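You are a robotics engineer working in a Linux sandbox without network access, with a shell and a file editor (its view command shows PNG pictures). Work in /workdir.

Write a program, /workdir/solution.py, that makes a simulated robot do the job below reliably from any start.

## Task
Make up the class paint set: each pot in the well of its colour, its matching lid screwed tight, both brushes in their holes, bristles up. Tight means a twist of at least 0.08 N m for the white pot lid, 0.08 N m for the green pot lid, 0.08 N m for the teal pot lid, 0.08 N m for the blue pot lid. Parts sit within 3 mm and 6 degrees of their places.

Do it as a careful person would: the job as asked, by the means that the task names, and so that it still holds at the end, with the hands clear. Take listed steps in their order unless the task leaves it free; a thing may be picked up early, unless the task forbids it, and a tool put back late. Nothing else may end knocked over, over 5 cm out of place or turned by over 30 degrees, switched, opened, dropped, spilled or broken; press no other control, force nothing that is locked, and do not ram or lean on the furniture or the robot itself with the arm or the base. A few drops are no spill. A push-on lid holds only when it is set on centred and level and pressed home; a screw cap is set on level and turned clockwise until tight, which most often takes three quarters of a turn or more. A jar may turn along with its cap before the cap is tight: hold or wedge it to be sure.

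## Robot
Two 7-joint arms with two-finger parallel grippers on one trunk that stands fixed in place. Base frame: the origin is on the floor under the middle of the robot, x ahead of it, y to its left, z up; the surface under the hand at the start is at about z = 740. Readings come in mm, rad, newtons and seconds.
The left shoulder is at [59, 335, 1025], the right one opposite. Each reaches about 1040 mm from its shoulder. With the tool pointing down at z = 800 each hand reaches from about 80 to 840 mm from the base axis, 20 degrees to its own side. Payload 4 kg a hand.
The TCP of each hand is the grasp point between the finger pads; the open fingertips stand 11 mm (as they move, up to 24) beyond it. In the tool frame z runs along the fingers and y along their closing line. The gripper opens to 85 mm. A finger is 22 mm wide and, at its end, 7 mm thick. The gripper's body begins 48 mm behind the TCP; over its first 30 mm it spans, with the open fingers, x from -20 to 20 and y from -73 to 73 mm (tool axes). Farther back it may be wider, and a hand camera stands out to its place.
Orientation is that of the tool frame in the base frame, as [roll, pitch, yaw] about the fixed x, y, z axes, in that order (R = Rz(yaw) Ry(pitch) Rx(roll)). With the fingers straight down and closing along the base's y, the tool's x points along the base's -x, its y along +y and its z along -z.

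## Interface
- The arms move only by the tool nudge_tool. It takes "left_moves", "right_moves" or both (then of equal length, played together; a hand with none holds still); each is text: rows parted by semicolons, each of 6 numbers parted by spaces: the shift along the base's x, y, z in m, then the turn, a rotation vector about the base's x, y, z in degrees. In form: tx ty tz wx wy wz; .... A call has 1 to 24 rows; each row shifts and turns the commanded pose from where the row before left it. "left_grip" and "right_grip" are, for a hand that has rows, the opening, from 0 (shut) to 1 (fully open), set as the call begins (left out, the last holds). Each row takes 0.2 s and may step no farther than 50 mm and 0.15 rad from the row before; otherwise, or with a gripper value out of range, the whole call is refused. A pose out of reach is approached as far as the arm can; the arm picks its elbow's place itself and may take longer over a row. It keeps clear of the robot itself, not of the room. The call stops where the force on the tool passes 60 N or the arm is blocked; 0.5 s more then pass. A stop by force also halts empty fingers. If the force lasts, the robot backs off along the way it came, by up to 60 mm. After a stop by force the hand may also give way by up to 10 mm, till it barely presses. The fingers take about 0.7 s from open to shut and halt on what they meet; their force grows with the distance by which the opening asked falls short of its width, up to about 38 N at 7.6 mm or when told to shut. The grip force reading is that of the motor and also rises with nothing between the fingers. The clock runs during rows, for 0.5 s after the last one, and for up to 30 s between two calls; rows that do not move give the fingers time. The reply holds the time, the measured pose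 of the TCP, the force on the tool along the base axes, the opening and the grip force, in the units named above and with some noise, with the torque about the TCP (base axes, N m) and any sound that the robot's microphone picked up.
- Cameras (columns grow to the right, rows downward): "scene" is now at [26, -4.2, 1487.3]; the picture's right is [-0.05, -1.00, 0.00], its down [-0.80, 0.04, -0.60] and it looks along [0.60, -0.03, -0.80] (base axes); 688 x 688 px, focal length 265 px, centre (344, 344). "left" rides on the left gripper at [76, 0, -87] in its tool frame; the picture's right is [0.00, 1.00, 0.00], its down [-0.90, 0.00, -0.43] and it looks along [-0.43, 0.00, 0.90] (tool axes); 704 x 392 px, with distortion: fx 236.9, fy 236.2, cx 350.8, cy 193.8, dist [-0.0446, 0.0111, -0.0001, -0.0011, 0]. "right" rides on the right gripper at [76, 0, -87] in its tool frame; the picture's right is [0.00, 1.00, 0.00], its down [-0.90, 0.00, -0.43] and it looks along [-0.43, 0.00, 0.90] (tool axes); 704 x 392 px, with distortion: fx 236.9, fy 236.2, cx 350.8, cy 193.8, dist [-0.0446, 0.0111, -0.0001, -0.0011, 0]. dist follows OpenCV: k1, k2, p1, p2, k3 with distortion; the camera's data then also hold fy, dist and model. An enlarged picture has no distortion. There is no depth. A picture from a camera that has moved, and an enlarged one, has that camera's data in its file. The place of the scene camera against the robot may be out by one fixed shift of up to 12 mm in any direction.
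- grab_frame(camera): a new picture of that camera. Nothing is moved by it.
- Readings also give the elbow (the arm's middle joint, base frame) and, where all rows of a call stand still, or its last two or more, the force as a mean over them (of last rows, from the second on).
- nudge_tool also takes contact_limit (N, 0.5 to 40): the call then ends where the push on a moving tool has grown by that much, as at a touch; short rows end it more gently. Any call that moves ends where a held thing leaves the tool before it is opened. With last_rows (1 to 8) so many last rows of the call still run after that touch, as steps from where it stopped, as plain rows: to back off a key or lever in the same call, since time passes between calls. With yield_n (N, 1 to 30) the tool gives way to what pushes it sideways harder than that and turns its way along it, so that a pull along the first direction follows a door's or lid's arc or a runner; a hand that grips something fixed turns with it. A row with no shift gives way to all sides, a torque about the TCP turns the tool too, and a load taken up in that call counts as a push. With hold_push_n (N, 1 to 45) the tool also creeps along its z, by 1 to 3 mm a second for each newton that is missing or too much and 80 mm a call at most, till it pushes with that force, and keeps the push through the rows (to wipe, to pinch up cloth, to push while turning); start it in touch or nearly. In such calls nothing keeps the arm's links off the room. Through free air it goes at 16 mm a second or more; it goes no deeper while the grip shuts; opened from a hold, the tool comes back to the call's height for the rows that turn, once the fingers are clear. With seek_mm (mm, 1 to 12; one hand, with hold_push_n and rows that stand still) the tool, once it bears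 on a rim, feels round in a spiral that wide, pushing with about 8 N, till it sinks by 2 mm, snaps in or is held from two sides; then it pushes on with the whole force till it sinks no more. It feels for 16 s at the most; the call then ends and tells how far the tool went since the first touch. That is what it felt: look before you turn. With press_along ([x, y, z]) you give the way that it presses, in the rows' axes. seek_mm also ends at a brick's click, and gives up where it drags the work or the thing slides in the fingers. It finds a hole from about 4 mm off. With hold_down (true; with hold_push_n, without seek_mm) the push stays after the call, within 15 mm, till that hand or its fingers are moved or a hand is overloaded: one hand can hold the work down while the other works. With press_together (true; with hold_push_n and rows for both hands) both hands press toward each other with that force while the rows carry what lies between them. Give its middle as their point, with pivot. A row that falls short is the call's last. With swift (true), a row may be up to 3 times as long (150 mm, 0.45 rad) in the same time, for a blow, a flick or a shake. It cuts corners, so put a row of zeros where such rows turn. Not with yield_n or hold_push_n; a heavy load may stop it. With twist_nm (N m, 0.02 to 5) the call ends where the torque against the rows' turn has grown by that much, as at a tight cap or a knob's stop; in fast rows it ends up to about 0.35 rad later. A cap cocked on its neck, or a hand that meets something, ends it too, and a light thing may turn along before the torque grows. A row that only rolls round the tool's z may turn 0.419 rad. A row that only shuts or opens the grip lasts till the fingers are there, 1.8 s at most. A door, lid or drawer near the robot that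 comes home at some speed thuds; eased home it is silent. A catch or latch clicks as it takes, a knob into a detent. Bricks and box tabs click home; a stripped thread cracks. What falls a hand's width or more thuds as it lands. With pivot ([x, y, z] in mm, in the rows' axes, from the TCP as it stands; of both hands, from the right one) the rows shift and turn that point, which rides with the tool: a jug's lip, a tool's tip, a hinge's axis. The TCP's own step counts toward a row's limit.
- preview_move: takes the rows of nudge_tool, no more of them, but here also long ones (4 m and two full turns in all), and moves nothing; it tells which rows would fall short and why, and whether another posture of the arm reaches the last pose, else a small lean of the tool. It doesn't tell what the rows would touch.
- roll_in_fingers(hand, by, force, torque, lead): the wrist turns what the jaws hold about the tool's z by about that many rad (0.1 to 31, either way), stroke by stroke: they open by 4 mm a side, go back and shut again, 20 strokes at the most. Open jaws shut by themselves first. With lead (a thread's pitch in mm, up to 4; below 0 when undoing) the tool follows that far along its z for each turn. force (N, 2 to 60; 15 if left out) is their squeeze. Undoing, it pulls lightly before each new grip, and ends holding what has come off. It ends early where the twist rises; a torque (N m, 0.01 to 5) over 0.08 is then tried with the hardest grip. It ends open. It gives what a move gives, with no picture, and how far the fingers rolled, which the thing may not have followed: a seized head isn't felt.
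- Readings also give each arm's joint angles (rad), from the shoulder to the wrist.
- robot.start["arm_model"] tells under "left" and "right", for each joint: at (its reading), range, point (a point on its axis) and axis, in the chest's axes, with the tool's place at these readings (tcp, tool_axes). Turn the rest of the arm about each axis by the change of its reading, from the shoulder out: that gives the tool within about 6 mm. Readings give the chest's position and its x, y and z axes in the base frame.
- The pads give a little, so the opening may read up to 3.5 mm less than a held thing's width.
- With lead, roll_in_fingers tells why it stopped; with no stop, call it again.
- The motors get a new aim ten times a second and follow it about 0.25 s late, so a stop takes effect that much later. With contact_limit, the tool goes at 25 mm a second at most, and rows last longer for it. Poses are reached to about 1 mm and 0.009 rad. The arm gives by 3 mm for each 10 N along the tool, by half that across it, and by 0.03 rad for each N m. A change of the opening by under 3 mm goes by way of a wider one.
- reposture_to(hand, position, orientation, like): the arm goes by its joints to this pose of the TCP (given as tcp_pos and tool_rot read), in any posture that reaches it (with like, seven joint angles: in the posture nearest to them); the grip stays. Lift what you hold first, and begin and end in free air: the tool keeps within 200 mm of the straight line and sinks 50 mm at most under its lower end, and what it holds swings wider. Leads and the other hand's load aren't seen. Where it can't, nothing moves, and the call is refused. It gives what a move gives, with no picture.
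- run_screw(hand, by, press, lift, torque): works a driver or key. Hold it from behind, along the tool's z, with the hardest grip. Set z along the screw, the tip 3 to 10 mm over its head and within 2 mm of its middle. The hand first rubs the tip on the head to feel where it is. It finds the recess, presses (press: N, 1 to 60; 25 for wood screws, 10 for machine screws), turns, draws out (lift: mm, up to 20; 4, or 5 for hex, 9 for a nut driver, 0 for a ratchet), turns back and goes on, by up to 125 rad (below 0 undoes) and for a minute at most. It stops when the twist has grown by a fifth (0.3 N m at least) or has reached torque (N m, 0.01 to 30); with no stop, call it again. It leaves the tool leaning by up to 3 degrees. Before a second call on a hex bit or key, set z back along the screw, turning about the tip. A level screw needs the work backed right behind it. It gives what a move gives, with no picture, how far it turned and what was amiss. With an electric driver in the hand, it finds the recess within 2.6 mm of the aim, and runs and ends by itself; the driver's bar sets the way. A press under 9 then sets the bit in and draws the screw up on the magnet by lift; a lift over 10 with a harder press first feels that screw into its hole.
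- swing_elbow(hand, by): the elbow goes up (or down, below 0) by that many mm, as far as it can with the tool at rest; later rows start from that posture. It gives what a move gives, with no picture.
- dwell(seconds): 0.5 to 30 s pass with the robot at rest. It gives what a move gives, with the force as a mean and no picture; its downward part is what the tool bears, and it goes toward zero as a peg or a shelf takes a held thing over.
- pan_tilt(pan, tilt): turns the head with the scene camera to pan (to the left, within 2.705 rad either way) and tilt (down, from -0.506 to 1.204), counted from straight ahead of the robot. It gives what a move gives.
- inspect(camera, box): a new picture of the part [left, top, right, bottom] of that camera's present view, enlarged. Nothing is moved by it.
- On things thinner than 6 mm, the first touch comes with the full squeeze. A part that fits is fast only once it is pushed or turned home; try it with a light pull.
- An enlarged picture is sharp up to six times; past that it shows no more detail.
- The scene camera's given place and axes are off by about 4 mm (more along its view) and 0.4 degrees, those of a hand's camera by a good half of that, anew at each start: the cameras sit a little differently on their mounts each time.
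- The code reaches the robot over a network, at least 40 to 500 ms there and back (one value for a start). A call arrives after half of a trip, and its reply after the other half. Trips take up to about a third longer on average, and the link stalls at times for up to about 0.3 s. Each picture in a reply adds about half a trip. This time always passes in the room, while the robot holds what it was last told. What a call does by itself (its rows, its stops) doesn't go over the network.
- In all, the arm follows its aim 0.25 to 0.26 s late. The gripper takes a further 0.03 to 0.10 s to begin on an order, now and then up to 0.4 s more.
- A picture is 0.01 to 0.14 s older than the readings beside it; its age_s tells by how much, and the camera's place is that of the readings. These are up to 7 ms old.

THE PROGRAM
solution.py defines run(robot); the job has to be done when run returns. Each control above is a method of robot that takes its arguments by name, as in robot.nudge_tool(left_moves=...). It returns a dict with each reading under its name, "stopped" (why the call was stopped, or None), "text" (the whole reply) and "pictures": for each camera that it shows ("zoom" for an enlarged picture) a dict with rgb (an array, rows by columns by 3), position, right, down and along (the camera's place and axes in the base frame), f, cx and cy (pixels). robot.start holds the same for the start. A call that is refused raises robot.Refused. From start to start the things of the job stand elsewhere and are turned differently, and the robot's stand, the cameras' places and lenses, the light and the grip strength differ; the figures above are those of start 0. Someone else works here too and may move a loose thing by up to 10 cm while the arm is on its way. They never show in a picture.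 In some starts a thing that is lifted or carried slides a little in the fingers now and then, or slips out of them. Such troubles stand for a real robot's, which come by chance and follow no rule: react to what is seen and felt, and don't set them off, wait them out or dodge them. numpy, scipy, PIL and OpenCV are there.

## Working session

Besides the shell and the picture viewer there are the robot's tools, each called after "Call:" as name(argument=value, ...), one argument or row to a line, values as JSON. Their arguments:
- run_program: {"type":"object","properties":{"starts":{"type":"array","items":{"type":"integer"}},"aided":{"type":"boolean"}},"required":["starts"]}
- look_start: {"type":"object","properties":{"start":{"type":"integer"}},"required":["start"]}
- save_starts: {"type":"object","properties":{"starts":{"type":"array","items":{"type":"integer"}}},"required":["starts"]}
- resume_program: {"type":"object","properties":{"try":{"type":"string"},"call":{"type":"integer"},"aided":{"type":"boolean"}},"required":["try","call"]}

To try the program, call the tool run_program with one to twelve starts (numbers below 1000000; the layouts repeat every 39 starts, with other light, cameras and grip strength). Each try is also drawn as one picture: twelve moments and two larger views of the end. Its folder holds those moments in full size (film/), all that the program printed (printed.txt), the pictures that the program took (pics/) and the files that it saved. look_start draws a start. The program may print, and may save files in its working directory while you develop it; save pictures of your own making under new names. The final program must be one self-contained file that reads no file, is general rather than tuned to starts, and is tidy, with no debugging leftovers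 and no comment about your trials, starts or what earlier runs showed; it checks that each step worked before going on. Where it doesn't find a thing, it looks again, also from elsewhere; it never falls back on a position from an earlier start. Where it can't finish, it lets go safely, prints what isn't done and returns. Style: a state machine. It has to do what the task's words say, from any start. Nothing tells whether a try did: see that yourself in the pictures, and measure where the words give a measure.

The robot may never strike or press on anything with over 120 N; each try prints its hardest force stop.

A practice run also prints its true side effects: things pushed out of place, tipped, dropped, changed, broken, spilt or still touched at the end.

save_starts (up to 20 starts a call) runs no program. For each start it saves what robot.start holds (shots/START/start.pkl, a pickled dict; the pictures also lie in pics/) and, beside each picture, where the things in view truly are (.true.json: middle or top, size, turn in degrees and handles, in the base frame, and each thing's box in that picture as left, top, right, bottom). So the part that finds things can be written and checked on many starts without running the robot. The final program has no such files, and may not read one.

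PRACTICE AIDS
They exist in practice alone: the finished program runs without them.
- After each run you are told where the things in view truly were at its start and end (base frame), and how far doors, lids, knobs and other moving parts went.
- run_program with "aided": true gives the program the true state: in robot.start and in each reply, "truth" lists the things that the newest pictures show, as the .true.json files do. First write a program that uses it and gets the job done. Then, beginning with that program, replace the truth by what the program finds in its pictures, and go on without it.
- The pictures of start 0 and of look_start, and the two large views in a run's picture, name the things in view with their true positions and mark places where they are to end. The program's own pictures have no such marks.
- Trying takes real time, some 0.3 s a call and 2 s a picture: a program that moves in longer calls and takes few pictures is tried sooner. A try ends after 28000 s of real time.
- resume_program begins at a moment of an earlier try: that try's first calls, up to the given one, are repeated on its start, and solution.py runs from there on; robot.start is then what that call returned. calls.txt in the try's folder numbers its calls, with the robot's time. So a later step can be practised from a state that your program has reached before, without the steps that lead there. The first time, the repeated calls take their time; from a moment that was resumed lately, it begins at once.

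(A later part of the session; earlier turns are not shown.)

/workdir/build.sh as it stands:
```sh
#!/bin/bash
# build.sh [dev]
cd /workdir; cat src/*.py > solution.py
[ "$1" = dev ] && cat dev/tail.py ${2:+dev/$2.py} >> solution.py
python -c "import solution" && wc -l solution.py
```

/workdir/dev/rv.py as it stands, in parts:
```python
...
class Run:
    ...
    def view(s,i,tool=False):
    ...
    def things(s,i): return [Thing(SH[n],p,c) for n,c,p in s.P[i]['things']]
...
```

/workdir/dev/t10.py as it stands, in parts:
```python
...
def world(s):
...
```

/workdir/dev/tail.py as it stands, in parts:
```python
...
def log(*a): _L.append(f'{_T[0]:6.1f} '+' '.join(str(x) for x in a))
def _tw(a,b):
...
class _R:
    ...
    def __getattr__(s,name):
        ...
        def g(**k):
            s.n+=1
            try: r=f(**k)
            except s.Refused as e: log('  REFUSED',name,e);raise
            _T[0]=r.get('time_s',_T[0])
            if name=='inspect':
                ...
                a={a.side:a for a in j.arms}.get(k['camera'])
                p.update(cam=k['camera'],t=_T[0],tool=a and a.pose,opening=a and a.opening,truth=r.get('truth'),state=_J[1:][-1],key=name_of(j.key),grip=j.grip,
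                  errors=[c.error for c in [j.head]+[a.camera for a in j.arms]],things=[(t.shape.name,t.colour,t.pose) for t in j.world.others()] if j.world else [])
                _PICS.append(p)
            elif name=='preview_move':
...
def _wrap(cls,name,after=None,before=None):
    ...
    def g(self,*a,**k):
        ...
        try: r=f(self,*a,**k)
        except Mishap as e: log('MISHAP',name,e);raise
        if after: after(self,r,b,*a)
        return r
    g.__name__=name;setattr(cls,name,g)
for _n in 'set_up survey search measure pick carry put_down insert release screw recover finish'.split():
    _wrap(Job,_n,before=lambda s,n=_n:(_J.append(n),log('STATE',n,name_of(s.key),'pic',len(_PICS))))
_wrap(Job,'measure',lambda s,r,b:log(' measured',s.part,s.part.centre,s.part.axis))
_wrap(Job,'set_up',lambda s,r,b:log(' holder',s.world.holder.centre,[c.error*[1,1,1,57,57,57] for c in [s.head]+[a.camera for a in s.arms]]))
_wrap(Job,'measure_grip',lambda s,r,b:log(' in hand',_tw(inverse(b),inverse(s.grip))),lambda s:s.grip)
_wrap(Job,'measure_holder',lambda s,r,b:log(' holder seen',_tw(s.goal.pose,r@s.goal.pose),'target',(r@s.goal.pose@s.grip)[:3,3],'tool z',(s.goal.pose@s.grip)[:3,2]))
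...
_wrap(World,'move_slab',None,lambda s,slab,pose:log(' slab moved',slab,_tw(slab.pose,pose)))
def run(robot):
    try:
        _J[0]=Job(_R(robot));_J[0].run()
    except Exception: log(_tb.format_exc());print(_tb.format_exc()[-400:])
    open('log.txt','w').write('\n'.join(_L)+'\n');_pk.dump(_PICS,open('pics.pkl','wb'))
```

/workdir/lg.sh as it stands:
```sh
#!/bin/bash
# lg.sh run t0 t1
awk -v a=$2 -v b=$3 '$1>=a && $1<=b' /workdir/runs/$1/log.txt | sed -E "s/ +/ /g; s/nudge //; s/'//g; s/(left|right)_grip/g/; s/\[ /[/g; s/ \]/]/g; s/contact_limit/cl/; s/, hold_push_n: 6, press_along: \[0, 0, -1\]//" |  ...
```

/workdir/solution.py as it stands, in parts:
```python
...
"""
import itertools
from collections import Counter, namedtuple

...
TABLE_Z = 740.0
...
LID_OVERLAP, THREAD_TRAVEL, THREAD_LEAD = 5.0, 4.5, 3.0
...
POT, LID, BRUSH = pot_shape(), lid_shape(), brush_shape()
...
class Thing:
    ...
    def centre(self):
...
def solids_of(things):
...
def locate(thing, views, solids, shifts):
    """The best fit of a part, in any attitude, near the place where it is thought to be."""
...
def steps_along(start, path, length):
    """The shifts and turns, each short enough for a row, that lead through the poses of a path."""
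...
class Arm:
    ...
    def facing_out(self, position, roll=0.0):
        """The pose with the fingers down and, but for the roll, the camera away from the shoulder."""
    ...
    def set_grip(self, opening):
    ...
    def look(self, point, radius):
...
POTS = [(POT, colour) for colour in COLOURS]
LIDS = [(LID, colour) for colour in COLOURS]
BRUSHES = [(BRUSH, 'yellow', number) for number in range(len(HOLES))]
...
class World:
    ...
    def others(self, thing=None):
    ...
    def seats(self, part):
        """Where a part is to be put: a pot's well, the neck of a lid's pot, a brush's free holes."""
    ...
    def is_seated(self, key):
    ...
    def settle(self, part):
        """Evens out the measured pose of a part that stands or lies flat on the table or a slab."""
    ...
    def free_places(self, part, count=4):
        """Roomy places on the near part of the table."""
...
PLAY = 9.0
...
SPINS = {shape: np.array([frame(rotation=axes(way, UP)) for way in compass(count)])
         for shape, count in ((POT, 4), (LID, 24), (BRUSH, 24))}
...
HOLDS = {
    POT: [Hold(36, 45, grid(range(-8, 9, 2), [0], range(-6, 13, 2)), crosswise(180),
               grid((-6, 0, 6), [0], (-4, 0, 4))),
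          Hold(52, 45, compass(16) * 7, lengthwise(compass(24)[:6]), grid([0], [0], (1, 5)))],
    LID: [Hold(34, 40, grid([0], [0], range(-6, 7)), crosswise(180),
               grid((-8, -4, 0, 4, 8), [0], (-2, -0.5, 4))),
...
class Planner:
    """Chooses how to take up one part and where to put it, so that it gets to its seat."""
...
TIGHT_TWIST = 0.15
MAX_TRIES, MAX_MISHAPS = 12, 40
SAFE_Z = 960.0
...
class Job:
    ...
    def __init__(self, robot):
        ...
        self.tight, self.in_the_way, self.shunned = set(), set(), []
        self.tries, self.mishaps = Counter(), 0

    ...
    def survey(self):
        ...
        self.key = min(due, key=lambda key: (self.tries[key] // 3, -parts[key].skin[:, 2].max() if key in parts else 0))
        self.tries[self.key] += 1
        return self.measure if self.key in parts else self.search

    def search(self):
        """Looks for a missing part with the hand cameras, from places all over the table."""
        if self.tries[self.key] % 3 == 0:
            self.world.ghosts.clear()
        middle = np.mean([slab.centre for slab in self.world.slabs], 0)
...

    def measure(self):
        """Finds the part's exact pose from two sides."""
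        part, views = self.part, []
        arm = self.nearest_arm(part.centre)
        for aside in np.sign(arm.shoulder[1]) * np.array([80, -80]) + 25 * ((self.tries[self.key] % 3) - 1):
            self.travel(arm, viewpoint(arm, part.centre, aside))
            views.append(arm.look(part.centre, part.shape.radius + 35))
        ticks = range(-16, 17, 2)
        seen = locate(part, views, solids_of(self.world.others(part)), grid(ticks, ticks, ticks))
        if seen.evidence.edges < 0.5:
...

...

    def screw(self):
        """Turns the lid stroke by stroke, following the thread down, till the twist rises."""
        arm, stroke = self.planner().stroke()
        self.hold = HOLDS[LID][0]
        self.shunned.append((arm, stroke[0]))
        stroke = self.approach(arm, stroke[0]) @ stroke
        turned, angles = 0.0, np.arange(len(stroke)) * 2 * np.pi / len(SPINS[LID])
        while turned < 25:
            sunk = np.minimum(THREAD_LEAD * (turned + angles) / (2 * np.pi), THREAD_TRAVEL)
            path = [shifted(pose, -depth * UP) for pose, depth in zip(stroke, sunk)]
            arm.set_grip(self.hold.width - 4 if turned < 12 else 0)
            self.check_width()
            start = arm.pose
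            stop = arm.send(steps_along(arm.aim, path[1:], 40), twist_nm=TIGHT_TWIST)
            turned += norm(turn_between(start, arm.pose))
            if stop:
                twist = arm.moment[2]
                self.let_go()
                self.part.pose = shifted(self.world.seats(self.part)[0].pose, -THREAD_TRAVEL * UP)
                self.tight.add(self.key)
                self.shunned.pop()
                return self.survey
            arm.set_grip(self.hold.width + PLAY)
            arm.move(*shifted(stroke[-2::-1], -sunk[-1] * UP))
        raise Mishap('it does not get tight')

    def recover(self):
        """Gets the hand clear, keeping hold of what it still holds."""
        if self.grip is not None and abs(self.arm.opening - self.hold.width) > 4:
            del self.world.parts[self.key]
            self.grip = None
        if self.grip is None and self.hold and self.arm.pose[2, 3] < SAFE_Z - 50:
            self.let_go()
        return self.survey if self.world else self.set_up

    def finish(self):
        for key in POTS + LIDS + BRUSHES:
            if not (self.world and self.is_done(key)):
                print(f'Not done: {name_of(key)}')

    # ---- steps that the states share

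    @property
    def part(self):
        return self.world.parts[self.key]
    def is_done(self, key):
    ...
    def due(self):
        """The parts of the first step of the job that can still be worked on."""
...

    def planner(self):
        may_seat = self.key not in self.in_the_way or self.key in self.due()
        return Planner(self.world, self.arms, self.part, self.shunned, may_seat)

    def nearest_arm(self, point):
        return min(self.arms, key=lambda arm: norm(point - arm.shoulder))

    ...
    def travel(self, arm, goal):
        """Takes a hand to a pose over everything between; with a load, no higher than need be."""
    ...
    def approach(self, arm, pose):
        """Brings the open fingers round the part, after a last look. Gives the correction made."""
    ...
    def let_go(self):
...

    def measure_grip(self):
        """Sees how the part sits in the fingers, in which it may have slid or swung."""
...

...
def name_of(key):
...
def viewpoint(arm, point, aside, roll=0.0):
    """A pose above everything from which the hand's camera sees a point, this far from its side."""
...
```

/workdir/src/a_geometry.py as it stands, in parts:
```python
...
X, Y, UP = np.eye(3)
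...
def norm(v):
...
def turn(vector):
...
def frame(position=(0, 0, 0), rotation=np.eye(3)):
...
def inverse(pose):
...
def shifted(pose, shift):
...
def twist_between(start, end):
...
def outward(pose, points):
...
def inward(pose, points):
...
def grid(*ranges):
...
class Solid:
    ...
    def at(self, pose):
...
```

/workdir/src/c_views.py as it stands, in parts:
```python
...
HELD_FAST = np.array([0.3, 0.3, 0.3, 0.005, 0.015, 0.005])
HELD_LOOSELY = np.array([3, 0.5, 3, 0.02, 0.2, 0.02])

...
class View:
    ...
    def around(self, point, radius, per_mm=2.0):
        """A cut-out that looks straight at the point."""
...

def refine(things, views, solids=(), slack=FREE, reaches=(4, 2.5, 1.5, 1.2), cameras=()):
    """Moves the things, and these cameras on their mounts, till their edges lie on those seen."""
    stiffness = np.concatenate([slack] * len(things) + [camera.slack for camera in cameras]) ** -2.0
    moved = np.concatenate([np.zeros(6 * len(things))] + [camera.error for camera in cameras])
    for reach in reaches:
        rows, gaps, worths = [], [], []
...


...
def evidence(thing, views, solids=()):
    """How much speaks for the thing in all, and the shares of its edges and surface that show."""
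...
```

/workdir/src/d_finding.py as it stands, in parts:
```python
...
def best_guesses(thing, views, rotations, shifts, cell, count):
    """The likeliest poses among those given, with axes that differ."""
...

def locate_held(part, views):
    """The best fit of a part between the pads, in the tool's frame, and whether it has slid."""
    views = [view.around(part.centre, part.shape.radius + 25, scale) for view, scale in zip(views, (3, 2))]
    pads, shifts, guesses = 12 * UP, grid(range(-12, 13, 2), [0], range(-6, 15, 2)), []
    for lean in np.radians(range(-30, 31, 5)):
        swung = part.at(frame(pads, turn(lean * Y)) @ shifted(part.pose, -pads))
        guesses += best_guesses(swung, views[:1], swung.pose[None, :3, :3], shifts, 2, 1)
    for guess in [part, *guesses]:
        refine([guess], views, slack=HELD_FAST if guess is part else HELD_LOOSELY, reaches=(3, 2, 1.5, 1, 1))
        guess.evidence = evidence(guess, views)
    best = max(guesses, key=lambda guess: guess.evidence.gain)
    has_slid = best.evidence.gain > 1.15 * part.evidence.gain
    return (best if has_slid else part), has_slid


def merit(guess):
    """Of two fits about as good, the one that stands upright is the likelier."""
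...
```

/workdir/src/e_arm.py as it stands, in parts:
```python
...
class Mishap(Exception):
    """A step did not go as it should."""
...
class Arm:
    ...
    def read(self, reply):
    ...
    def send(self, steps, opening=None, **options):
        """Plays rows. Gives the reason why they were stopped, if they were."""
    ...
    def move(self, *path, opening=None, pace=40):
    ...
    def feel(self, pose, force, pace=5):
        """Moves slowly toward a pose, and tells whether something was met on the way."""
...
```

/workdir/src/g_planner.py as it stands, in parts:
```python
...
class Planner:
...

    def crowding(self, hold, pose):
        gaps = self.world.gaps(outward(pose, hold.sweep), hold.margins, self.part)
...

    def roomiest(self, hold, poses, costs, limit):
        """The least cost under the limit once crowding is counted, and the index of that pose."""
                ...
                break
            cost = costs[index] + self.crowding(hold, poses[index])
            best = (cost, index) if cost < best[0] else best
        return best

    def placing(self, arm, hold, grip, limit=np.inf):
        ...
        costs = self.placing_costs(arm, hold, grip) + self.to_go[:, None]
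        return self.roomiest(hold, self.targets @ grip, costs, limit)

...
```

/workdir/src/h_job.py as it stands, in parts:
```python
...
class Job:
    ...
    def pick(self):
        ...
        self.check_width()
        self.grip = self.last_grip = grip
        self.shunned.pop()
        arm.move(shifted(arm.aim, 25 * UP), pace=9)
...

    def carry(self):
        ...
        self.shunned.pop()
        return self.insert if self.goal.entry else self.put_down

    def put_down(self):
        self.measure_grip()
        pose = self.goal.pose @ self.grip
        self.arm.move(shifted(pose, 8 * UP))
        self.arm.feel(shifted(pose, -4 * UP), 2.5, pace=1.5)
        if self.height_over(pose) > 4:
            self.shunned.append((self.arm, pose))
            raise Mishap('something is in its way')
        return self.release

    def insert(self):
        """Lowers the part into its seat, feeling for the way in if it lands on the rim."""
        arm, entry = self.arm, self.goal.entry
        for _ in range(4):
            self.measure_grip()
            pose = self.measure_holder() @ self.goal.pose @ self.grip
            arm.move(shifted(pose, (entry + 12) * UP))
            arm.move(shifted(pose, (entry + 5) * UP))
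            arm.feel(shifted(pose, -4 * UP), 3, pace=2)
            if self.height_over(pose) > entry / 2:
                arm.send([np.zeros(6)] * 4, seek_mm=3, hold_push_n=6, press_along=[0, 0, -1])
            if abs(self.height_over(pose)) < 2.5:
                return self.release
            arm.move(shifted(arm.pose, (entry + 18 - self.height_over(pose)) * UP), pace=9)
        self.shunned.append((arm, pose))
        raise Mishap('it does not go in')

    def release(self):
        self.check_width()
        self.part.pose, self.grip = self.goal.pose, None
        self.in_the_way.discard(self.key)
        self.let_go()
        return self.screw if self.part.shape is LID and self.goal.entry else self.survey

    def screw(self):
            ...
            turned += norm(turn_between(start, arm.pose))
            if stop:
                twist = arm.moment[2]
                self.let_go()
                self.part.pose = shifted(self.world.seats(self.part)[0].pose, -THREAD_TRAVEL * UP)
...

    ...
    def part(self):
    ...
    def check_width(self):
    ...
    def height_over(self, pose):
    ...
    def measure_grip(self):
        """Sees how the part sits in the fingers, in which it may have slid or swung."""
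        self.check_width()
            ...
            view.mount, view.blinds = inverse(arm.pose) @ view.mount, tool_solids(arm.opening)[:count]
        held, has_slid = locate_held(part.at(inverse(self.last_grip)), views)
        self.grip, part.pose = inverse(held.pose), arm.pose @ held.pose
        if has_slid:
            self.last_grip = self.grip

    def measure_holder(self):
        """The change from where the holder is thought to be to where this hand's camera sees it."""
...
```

```bash
cd /workdir && cat > dev/t13.py <<'E'
exec(open('dev/rv.py').read())
r=Run('011_start22');ims=[]
for i in (70,71,75,76,78):
    p=r.P[i];t=[t for t in p['truth'] if t['name']=='blue pot lid'][0]
    print(i,p['t'],p['state'],t['centre'],t['tilt'],p['tool'][:3,3],p['tool'][:3,2],inward(p['tool'],np.array(t['centre'])),None if p['grip'] is None else inverse(p['grip'])[:3,3])
E
python dev/t13.py; grep -n "STATE.*blue lid" runs/011_start22/log.txt | head -8
```

```text
70 531.1 pick [594.0, -395.0, 746.0] 0 [ 594.  -396.1  807. ] [ 0.  0. -1.] [-0.79 -0.21 61.  ] None
71 538.0 carry [594.0, -396.0, 776.0] 0 [ 593.4 -394.7  791.6] [ 0. -0. -1.] [ 1.39 -0.13 15.6 ] [ 1.14 -0.09 19.9 ]
75 547.0 carry [401.0, -501.0, 989.0] 0 [ 400.1 -500.1 1000.7] [ 0.  0. -1.] [ 1.19  0.42 11.7 ] [ 1.66 -0.29 16.73]
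76 556.5 insert [588.0, -78.0, 832.0] 2 [586.5 -78.4 839.6] [ 0.02  0.02 -1.  ] [1.27 0.45 7.64] [-0.24 -0.41 13.15]
78 580.4 insert [585.0, -73.0, 825.0] 1 [584.6 -73.2 833.4] [-0.02 -0.   -1.  ] [0.58 0.07 8.39] [ 0.29 -0.61  8.58]
253: 517.4 STATE measure blue lid pic 68
257: 525.9 STATE pick blue lid pic 70
264: 538.0 STATE carry blue lid pic 71
267: 538.0 STATE recover blue lid pic 72
268: 538.0 STATE survey blue lid pic 72
272: 547.0 STATE carry blue lid pic 75
276: 556.5 STATE insert blue lid pic 76
306: 651.2 STATE recover blue lid pic 84
```

```bash
cd /workdir && W=150 ./lg.sh 011_start22 525 606
```

```text
 525.9 #287 r [551.5 -307.7 962.9] F [0.3 0.2 0.4] Mz 0.0 op 42.6 0.0 
 525.9 measured blue lid [593.72 -394.22 746.5] [-0. 0. 1.]
 525.9 STATE pick blue lid pic 70
 531.1 #290 r [594. -396.1 807.] F [0.4 -0.1 0.3] Mz -0.06 op 42.6 0.1 
 532.6 #292 r {g: 0.51} [594.3 -395.4 807.5] F [-0.2 1.1 0.2] Mz 0.01 op 42.6 0.2 
 535.0 #293 r {cl: 4} [593.9 -393.8 766.4] F [-0.1 0.1 -0.6] Mz 0.02 op 42.6 0.1 
 535.0 approach fix [0.66 -0.66 -0.] err [-0.5 1.1 -0.6 -0.1 -0.1 -0.1] tool z [0. -0. -1.] w 34
 536.5 #294 r {g: 0.0} [593.6 -393.9 766.3] F [0.2 -0.6 -0.5] Mz 0.02 op 33.5 40.7 
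 538.0 #295 r [593.4 -394.7 791.6] F [-0.1 0.1 0.2] Mz -0.04 op 33.5 41.2 
 538.0 STATE carry blue lid pic 71
 538.0 in hand [0.5 -0.2 -3.2 -0. -26.5 0.]
 538.0 MISHAP carry there is no room to put it down
 538.0 STATE recover blue lid pic 72
 538.0 STATE survey blue lid pic 72
 541.2 #297 r [593.8 -394.4 997.7] F [-0.6 0.3 -1.] Mz -0.01 op 33.5 40.6 
 545.8 #299 r [399.5 -500.3 1000.5] F [-0.9 -0.5 -0.4] Mz -0.01 op 33.5 41.1 
 547.0 #300 r repos [400.1 -500.1 1000.7] F [0.8 0. 0.6] Mz 0.0 op 33.5 40.6 
 547.0 STATE carry blue lid pic 75
 547.0 in hand [-1.9 -0.1 -3.6 -0.2 24.8 -0.]
 555.6 #306 r [586.6 -78. 838.8] F [-0.5 -0.4 -0.3] Mz 0.02 op 33.1 40.5 
 556.5 #307 r [586.5 -78.4 839.6] F [0.1 0.7 0.2] Mz 0.01 op 33.1 40.7 
 556.5 STATE insert blue lid pic 76
 556.5 in hand [0.5 -0.2 -4.6 -0. 2.5 -0.]
 556.5 holder seen [-1. 0.2 0.4 0. 0. -0.1] target [585.05 -78.94 814.44] tool z [-0.01 -0. -1.]
 558.3 #310 r [585. -78.2 830.5] F [-0.2 -0.4 0.4] Mz 0.0 op 33.1 40.7 
 559.4 #311 r [584.8 -78.8 825.] F [0.2 0.3 1.2] Mz 0.0 op 33.1 40.5 
 561.6 #312 r {cl: 3} [584.6 -79.4 817.3] F [-0.7 0.1 0.7] Mz 0.0 op 33.1 40.5 stopped in row 7 (right hand): the force on the tool changed by as much
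 578.9 #313 r {seek_mm: 3} [584.7 -77.1 817.5] F [-1.8 -5. 8.4] Mz 0.0 op 33.1 41.2 the right tool went since the first touch: [-0.2, 2.0, 0.0]
 580.4 #314 r [584.6 -73.2 833.4] F [0.5 -0.1 -0.2] Mz 0.0 op 33.1 40.4 
 580.4 in hand [0.5 0.1 -0.6 -0.1 0.8 0.]
 580.4 holder seen [-0.7 0. 0.6 0. 0. -0.1] target [585.04 -79.19 814.13] tool z [-0.02 -0.01 -1.]
 582.3 #317 r [585.5 -77.8 829.4] F [0.5 0.8 0.4] Mz -0.01 op 33.1 40.5 
 583.4 #318 r [585.6 -78.6 823.] F [0. -0.1 0.6] Mz -0.03 op 33.1 40.3 
 585.2 #319 r {cl: 3} [584.6 -77.3 817.4] F [-1. 0. 0.7] Mz 0.0 op 33.1 40.4 stopped in row 6 (right hand): the force on the tool changed by as much a
 602.5 #320 r {seek_mm: 3} [583. -80.8 817.3] F [2.8 1.9 3.9] Mz 0.04 op 33.1 40.5 the right tool went since the first touch: [-2.0, -3.3, 0.0]
 604.0 #321 r [579.3 -84. 833.1] F [0.9 -1.4 0.2] Mz -0.03 op 33.1 40.6 
 604.0 in hand [-0.5 -0.2 0.4 -0.2 -0.6 -0.]
 604.0 holder seen [-0.9 0.2 0.4 -0. 0. -0.1] target [585.23 -78.99 814.3] tool z [-0.02 -0. -1.]
 605.9 #324 r [582.5 -81.1 829.5] F [0.6 -0.1 -0.6] Mz 0.02 op 33.1 41.4 
```

```bash
cd /workdir
cat > dev/ed.py <<'E'
import glob
def _f(k): return glob.glob(f'/workdir/src/{k}*.py')[0] if len(k)==1 else k
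def sub(f,a,b):
    f=_f(f);s=open(f).read();assert s.count(a)==1,(f,a,s.count(a));open(f,'w').write(s.replace(a,b))
def redef(f,name,text):
    """replace def name (to next def/class of same or lower indent)"""
    import re
    f=_f(f);L=open(f).read().split('\n')
    I=[i for i,l in enumerate(L) if re.match(r'\s*(def|class) '+name+r'\b',l)];assert len(I)==1,(name,I)
    i=I[0];ind=len(L[i])-len(L[i].lstrip());j=i+1
    while j<len(L) and (not L[j].strip() or len(L[j])-len(L[j].lstrip())>ind): j+=1
    k=j
    while not L[k-1].strip(): k-=1
    L[i:(k if text.strip() else j)]=text.strip('\n').split('\n') if text.strip() else [];open(f,'w').write('\n'.join(L))
E
python - <<'E'
import sys;sys.path.insert(0,'dev')
from ed import *
sub('c','''reaches=(4, 2.5, 1.5, 1.2), cameras=()):
    """Moves the things, and these cameras on their mounts, till their edges lie on those seen."""''','''reaches=(4, 2.5, 1.5, 1.2), cameras=(), home=None):
    """Moves the things, and these cameras on their mounts, till their edges lie on those seen.

    The slack tells how far a thing is likely to be from its home, or else from where it starts.
    """''')
sub('c',"""    moved = np.concatenate([np.zeros(6 * len(things))] + [camera.error for camera in cameras])
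""","""    moved = np.concatenate([np.zeros(6) if home is None else twist_between(home, thing.pose) for thing in things]
                           + [camera.error for camera in cameras])
""")
sub('c',"HELD_LOOSELY = np.array([3, 0.5, 3, 0.02, 0.2, 0.02])","HELD_LOOSELY = np.array([2, 0.5, 2, 0.02, 0.1, 0.02])")
redef('d','locate_held','''
def locate_held(part, views):
    """The best fit of a part between the pads, in the tool's frame, and whether it has slid."""
    views = [view.around(part.centre, part.shape.radius + 25, scale) for view, scale in zip(views, (3, 2))]
    home, pads, guesses = part.pose, 12 * UP, [part.at(part.pose)]
    shifts = grid(range(-14, 15, 2), [0], range(-14, 15, 2))
    for lean in np.radians(range(-30, 31, 5)):
        swung = part.at(frame(pads, turn(lean * Y)) @ shifted(home, -pads))
        guesses += best_guesses(swung, views, swung.pose[None, :3, :3], shifts, 2, 1)
    for guess in [part, *guesses]:
        refine([guess], views, (), HELD_FAST if guess is part else HELD_LOOSELY, (4, 2.5, 1.5, 1, 1), home=home)
        guess.evidence = evidence(guess, views)
    best = max(guesses, key=lambda guess: guess.evidence.gain - norm(twist_between(home, guess.pose) / HELD_LOOSELY))
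    has_slid = best.evidence.gain > 1.1 * part.evidence.gain + 2
    return (best if has_slid else part), has_slid
''')
sub('e','''            if stop:
                self.aim = self.pose
''','''            if stop or 'hold_push_n' in options:
                self.aim = self.pose
''')
redef('g','crowding','''
    def crowding(self, hold, pose, is_placing=False):
        """The cost of the hand's nearness to things. Placing, the fingers may reach the table first."""
        gaps = self.world.gaps(outward(pose, hold.sweep), hold.margins, self.part)[is_placing:]
        return np.sum(2 * np.maximum(gaps ** -2.0 - 0.15, 0)) if gaps.min() > 1 else np.inf
''')
sub('g',"def roomiest(self, hold, poses, costs, limit):","def roomiest(self, hold, poses, costs, limit, is_placing=False):")
sub('g',"self.crowding(hold, poses[index])\n","self.crowding(hold, poses[index], is_placing)\n")
sub('g',"self.targets @ grip, costs, limit)","self.targets @ grip, costs, limit, True)")
redef('h','put_down','''
    def put_down(self):
        if self.measure_grip():
            return self.carry
        pose = self.goal.pose @ self.grip
        pose = shifted(pose, UP * max(TABLE_Z - outward(pose, self.hold.sweep)[:, 2].min(), 0))
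        self.arm.move(shifted(pose, 8 * UP))
        self.arm.feel(shifted(pose, -4 * UP), 2.5, pace=1.5)
        if self.height_over(pose) > 6:
            self.shunned.append((self.arm, pose))
            raise Mishap('something is in its way')
        return self.release
''')
redef('h','insert','''
    def insert(self):
        """Lowers the part into its seat. If it keeps landing on the rim, feels for the way in."""
        arm, entry = self.arm, self.goal.entry
        for attempt in range(4):
            if self.measure_grip():
                return self.carry
            pose = self.measure_holder() @ self.goal.pose @ self.grip
            arm.move(shifted(pose, (entry + 12) * UP))
            arm.move(shifted(pose, (entry + 5) * UP))
            arm.feel(shifted(pose, -4 * UP), 3, pace=2)
            self.check_width()
            if attempt and abs(self.height_over(pose) - entry) < 3:
                arm.send([np.zeros(6)] * 4, seek_mm=3, hold_push_n=6, press_along=[0, 0, -1])
            if abs(self.height_over(pose)) < entry / 2:
                return self.release
            arm.move(shifted(arm.pose, (entry + 18 - self.height_over(pose)) * UP), pace=9)
        self.shunned.append((arm, pose))
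        raise Mishap('it does not go in')
''')
sub('h',"""        return self.screw if self.part.shape is LID and self.goal.entry else self.survey""","""        return self.measure if self.part.shape is LID and self.goal.entry else self.survey""")
sub('h',"""            self.last_grip = self.grip
""","""            self.last_grip = self.grip
        return has_slid
""")
sub('h','''"""Sees how the part sits in the fingers, in which it may have slid or swung."""''','''"""Sees how the part sits in the fingers, and tells whether it has slid or swung in them."""''')
sub('h',"                twist = arm.moment[2]\n","")
E
grep -n "def carry" -A12 src/h_job.py
```

```text
119:    def carry(self):
120-        """Sees how the part sits in the fingers, and takes it to its seat or to a resting place."""
121-        self.measure_grip()
122-        self.goal = self.planner().destination(self.arm, self.hold, self.grip)
123-        pose = self.goal.pose @ self.grip
124-        self.shunned.append((self.arm, pose))
125-        self.travel(self.arm, shifted(pose, (self.goal.entry + 18) * UP))
126-        self.shunned.pop()
127-        return self.insert if self.goal.entry else self.put_down
128-
129-    def put_down(self):
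130-        if self.measure_grip():
131-            return self.carry
```

```bash
cd /workdir && python - <<'E'
import sys;sys.path.insert(0,'dev')
from ed import *
sub('a',"import itertools\n","import contextlib\nimport itertools\n")
sub('h',"MAX_TRIES, MAX_MISHAPS = 12, 40","MAX_TRIES, MAX_CARRIES, MAX_MISHAPS = 15, 6, 50")
sub('h',"self.tries, self.mishaps = Counter(), 0","self.tries, self.carries, self.mishaps = Counter(), 0, 0")
sub('h',"""        self.tries[self.key] += 1
        return self.measure if""","""        return self.measure if""")
sub('h',"""        if self.tries[self.key] % 3 == 0:
            self.world.ghosts.clear()""","""        self.tries[self.key] += 3
        if self.tries[self.key] > MAX_TRIES / 2:
            self.world.ghosts.clear()""")
redef('h','measure','''
    def measure(self):
        self.tries[self.key] += 1
        self.measure_part()
        if self.world.is_seated(self.key):
            return self.screw if self.part.shape is LID else self.survey
        self.world.settle(self.part)
        return self.pick if self.tries[self.key] <= MAX_TRIES else self.survey
''')
sub('h','''    def measure_grip(self):''','''    def measure_part(self):
        """Finds the part's exact pose from two sides."""
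        part, views = self.part, []
        arm = self.nearest_arm(part.centre)
        for aside in np.sign(arm.shoulder[1]) * np.array([80, -80]) + 25 * ((self.tries[self.key] % 3) - 1):
            self.travel(arm, viewpoint(arm, part.centre, aside))
            views.append(arm.look(part.centre, part.shape.radius + 35))
        ticks = range(-16, 17, 2)
        seen = locate(part, views, solids_of(self.world.others(part)), grid(ticks, ticks, ticks))
        if seen.evidence.edges < 0.5:
            self.world.ghosts += [self.world.parts.pop(self.key)] * (part.colour == 'white')
            raise Mishap('it is not where it seemed to be')
        part.pose = seen.pose

    def measure_grip(self):''')
sub('h',"key=lambda arm: norm(point - arm.shoulder))","key=lambda arm: norm(point - arm.shoulder) + 110 * arm.is_parked)")
sub('h',"""        self.grip = self.last_grip = grip
""","""        self.grip, self.last_grip, self.carries = grip, grip, 0
""")
sub('h','''        self.measure_grip()
        self.goal = self.planner()''','''        self.carries += 1
        if self.carries > 2 * MAX_CARRIES:
            return self.abandon
        self.measure_grip()
        self.goal = self.planner()''')
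redef('h','planner','''
    def planner(self):
        is_due = self.key not in self.in_the_way or self.key in self.due()
        has_hope = self.grip is None or self.carries <= MAX_CARRIES
        return Planner(self.world, self.arms, self.part, self.shunned, is_due and has_hope)
''')
sub('h',"""        self.shunned.append((arm, pose))
        raise Mishap('it does not go in')""","""        self.shunned.append((arm, pose))
        self.carries += MAX_CARRIES // 2
        raise Mishap('it does not go in')""")
redef('h','screw','''
    def screw(self):
        """Turns the lid stroke by stroke, following the thread down, till the twist rises."""
        arm, stroke = self.planner().stroke()
        self.hold = HOLDS[LID][0]
        self.shunned.append((arm, stroke[0]))
        stroke = self.approach(arm, stroke[0]) @ stroke
        turned, angles = 0.0, np.arange(len(stroke)) * 2 * np.pi / len(SPINS[LID])
        while turned < 25:
            sunk = np.minimum(THREAD_LEAD * (turned + angles) / (2 * np.pi), self.thread_left())
            path = [shifted(pose, -depth * UP) for pose, depth in zip(stroke, sunk)]
            arm.set_grip(self.hold.width - 4 if turned < 12 else 0)
            self.check_width()
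            stop = arm.send(steps_along(arm.aim, path[1:], 40), twist_nm=TIGHT_TWIST)
            if stop and 'torque' not in stop:
                raise Mishap(stop)
            if stop:
                self.let_go()
                return self.check_lid
            turned += angles[-1]
            arm.set_grip(self.hold.width + PLAY)
            arm.move(*shifted(stroke[-2::-1], -sunk[-1] * UP))
        raise Mishap('it does not get tight')

    def check_lid(self):
        """A lid that resists turning is tight only if it sits level at the end of its thread."""
        self.measure_part()
        if not self.world.is_seated(self.key) or self.thread_left() > THREAD_TRAVEL / 2:
            raise Mishap('it is not down on its thread')
        self.tight.add(self.key)
        self.shunned.pop()
        return self.survey

    def abandon(self):
        """Sets the part down just as it is held, on a free place."""
        place, = self.world.free_places(self.part, 1)
        self.travel(self.arm, self.arm.facing_out(place + 190 * UP))
        self.arm.feel(self.arm.facing_out(place), 2.5, pace=2)
        self.forget_part()
        self.let_go()
        return self.survey
''')
redef('h','recover','''
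    def recover(self):
        """Gets the hand clear, keeping hold of what it still holds."""
        if self.grip is not None:
            self.arm.set_grip(0)
            if not self.is_gripping():
                self.forget_part()
        if self.grip is None and self.hold and self.arm.pose[2, 3] < SAFE_Z - 50:
            self.let_go()
        return self.survey if self.world else self.set_up
''')
redef('h','finish','''
    def finish(self):
        for step in [self.abandon] * (self.grip is not None) + [arm.park for arm in self.arms]:
            with contextlib.suppress(Mishap, self.robot.Refused):
                step()
        for key in POTS + LIDS + BRUSHES:
            if not (self.world and self.is_done(key)):
                print(f'Not done: {name_of(key)}')
''')
redef('h','check_width','''
    def forget_part(self):
        del self.world.parts[self.key]
        self.grip = None

    def is_gripping(self):
        return abs(self.arm.opening - self.hold.width) < 4

    def check_width(self):
        if not self.is_gripping():
            raise Mishap('it is not in the fingers')

    def thread_left(self):
        """How far the lid has yet to sink."""
        seat, = self.world.seats(self.part)
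        return np.clip(self.part.centre[2] - seat.pose[2, 3] + THREAD_TRAVEL, 0, THREAD_TRAVEL)
''')
sub('h',"""            del self.world.parts[self.key]
            raise Mishap('it has moved')""","""            self.forget_part()
            raise Mishap('it has moved')""")
sub('dev/tail.py',"release screw recover","release screw check_lid abandon recover")
sub('dev/tail.py',"_wrap(Job,'measure',lambda","_wrap(Job,'measure_part',lambda")
sub('dev/tail.py',"log(' in hand',_tw(inverse(b),inverse(s.grip))),lambda s:s.grip)","log(' in hand','SLID' if r else '',_tw(inverse(b),inverse(s.grip))),lambda s:s.last_grip)")
sub('dev/tail.py',"grip=j.grip,","grip=j.grip,last_grip=j.last_grip,")
sub('dev/tail.py',"def run(robot):","_print=print\ndef print(x):\n    if x.startswith('Not'): _print(x)\n    log('PRINT',x)\ndef run(robot):")
sub('dev/tail.py',";print(_tb",";_print(_tb")
sub('dev/tail.py',"        except Mishap as e: log('MISHAP',name,e);raise\n","        except Mishap as e: raise\n")
sub('dev/tail.py',"            s.n+=1\n","            s.n+=1\n            if _T[0]>2400: raise RuntimeError('too long')\n")
E
./build.sh dev && python -m pyflakes solution.py 2>/dev/null | head
```

```text
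1649 solution.py
```

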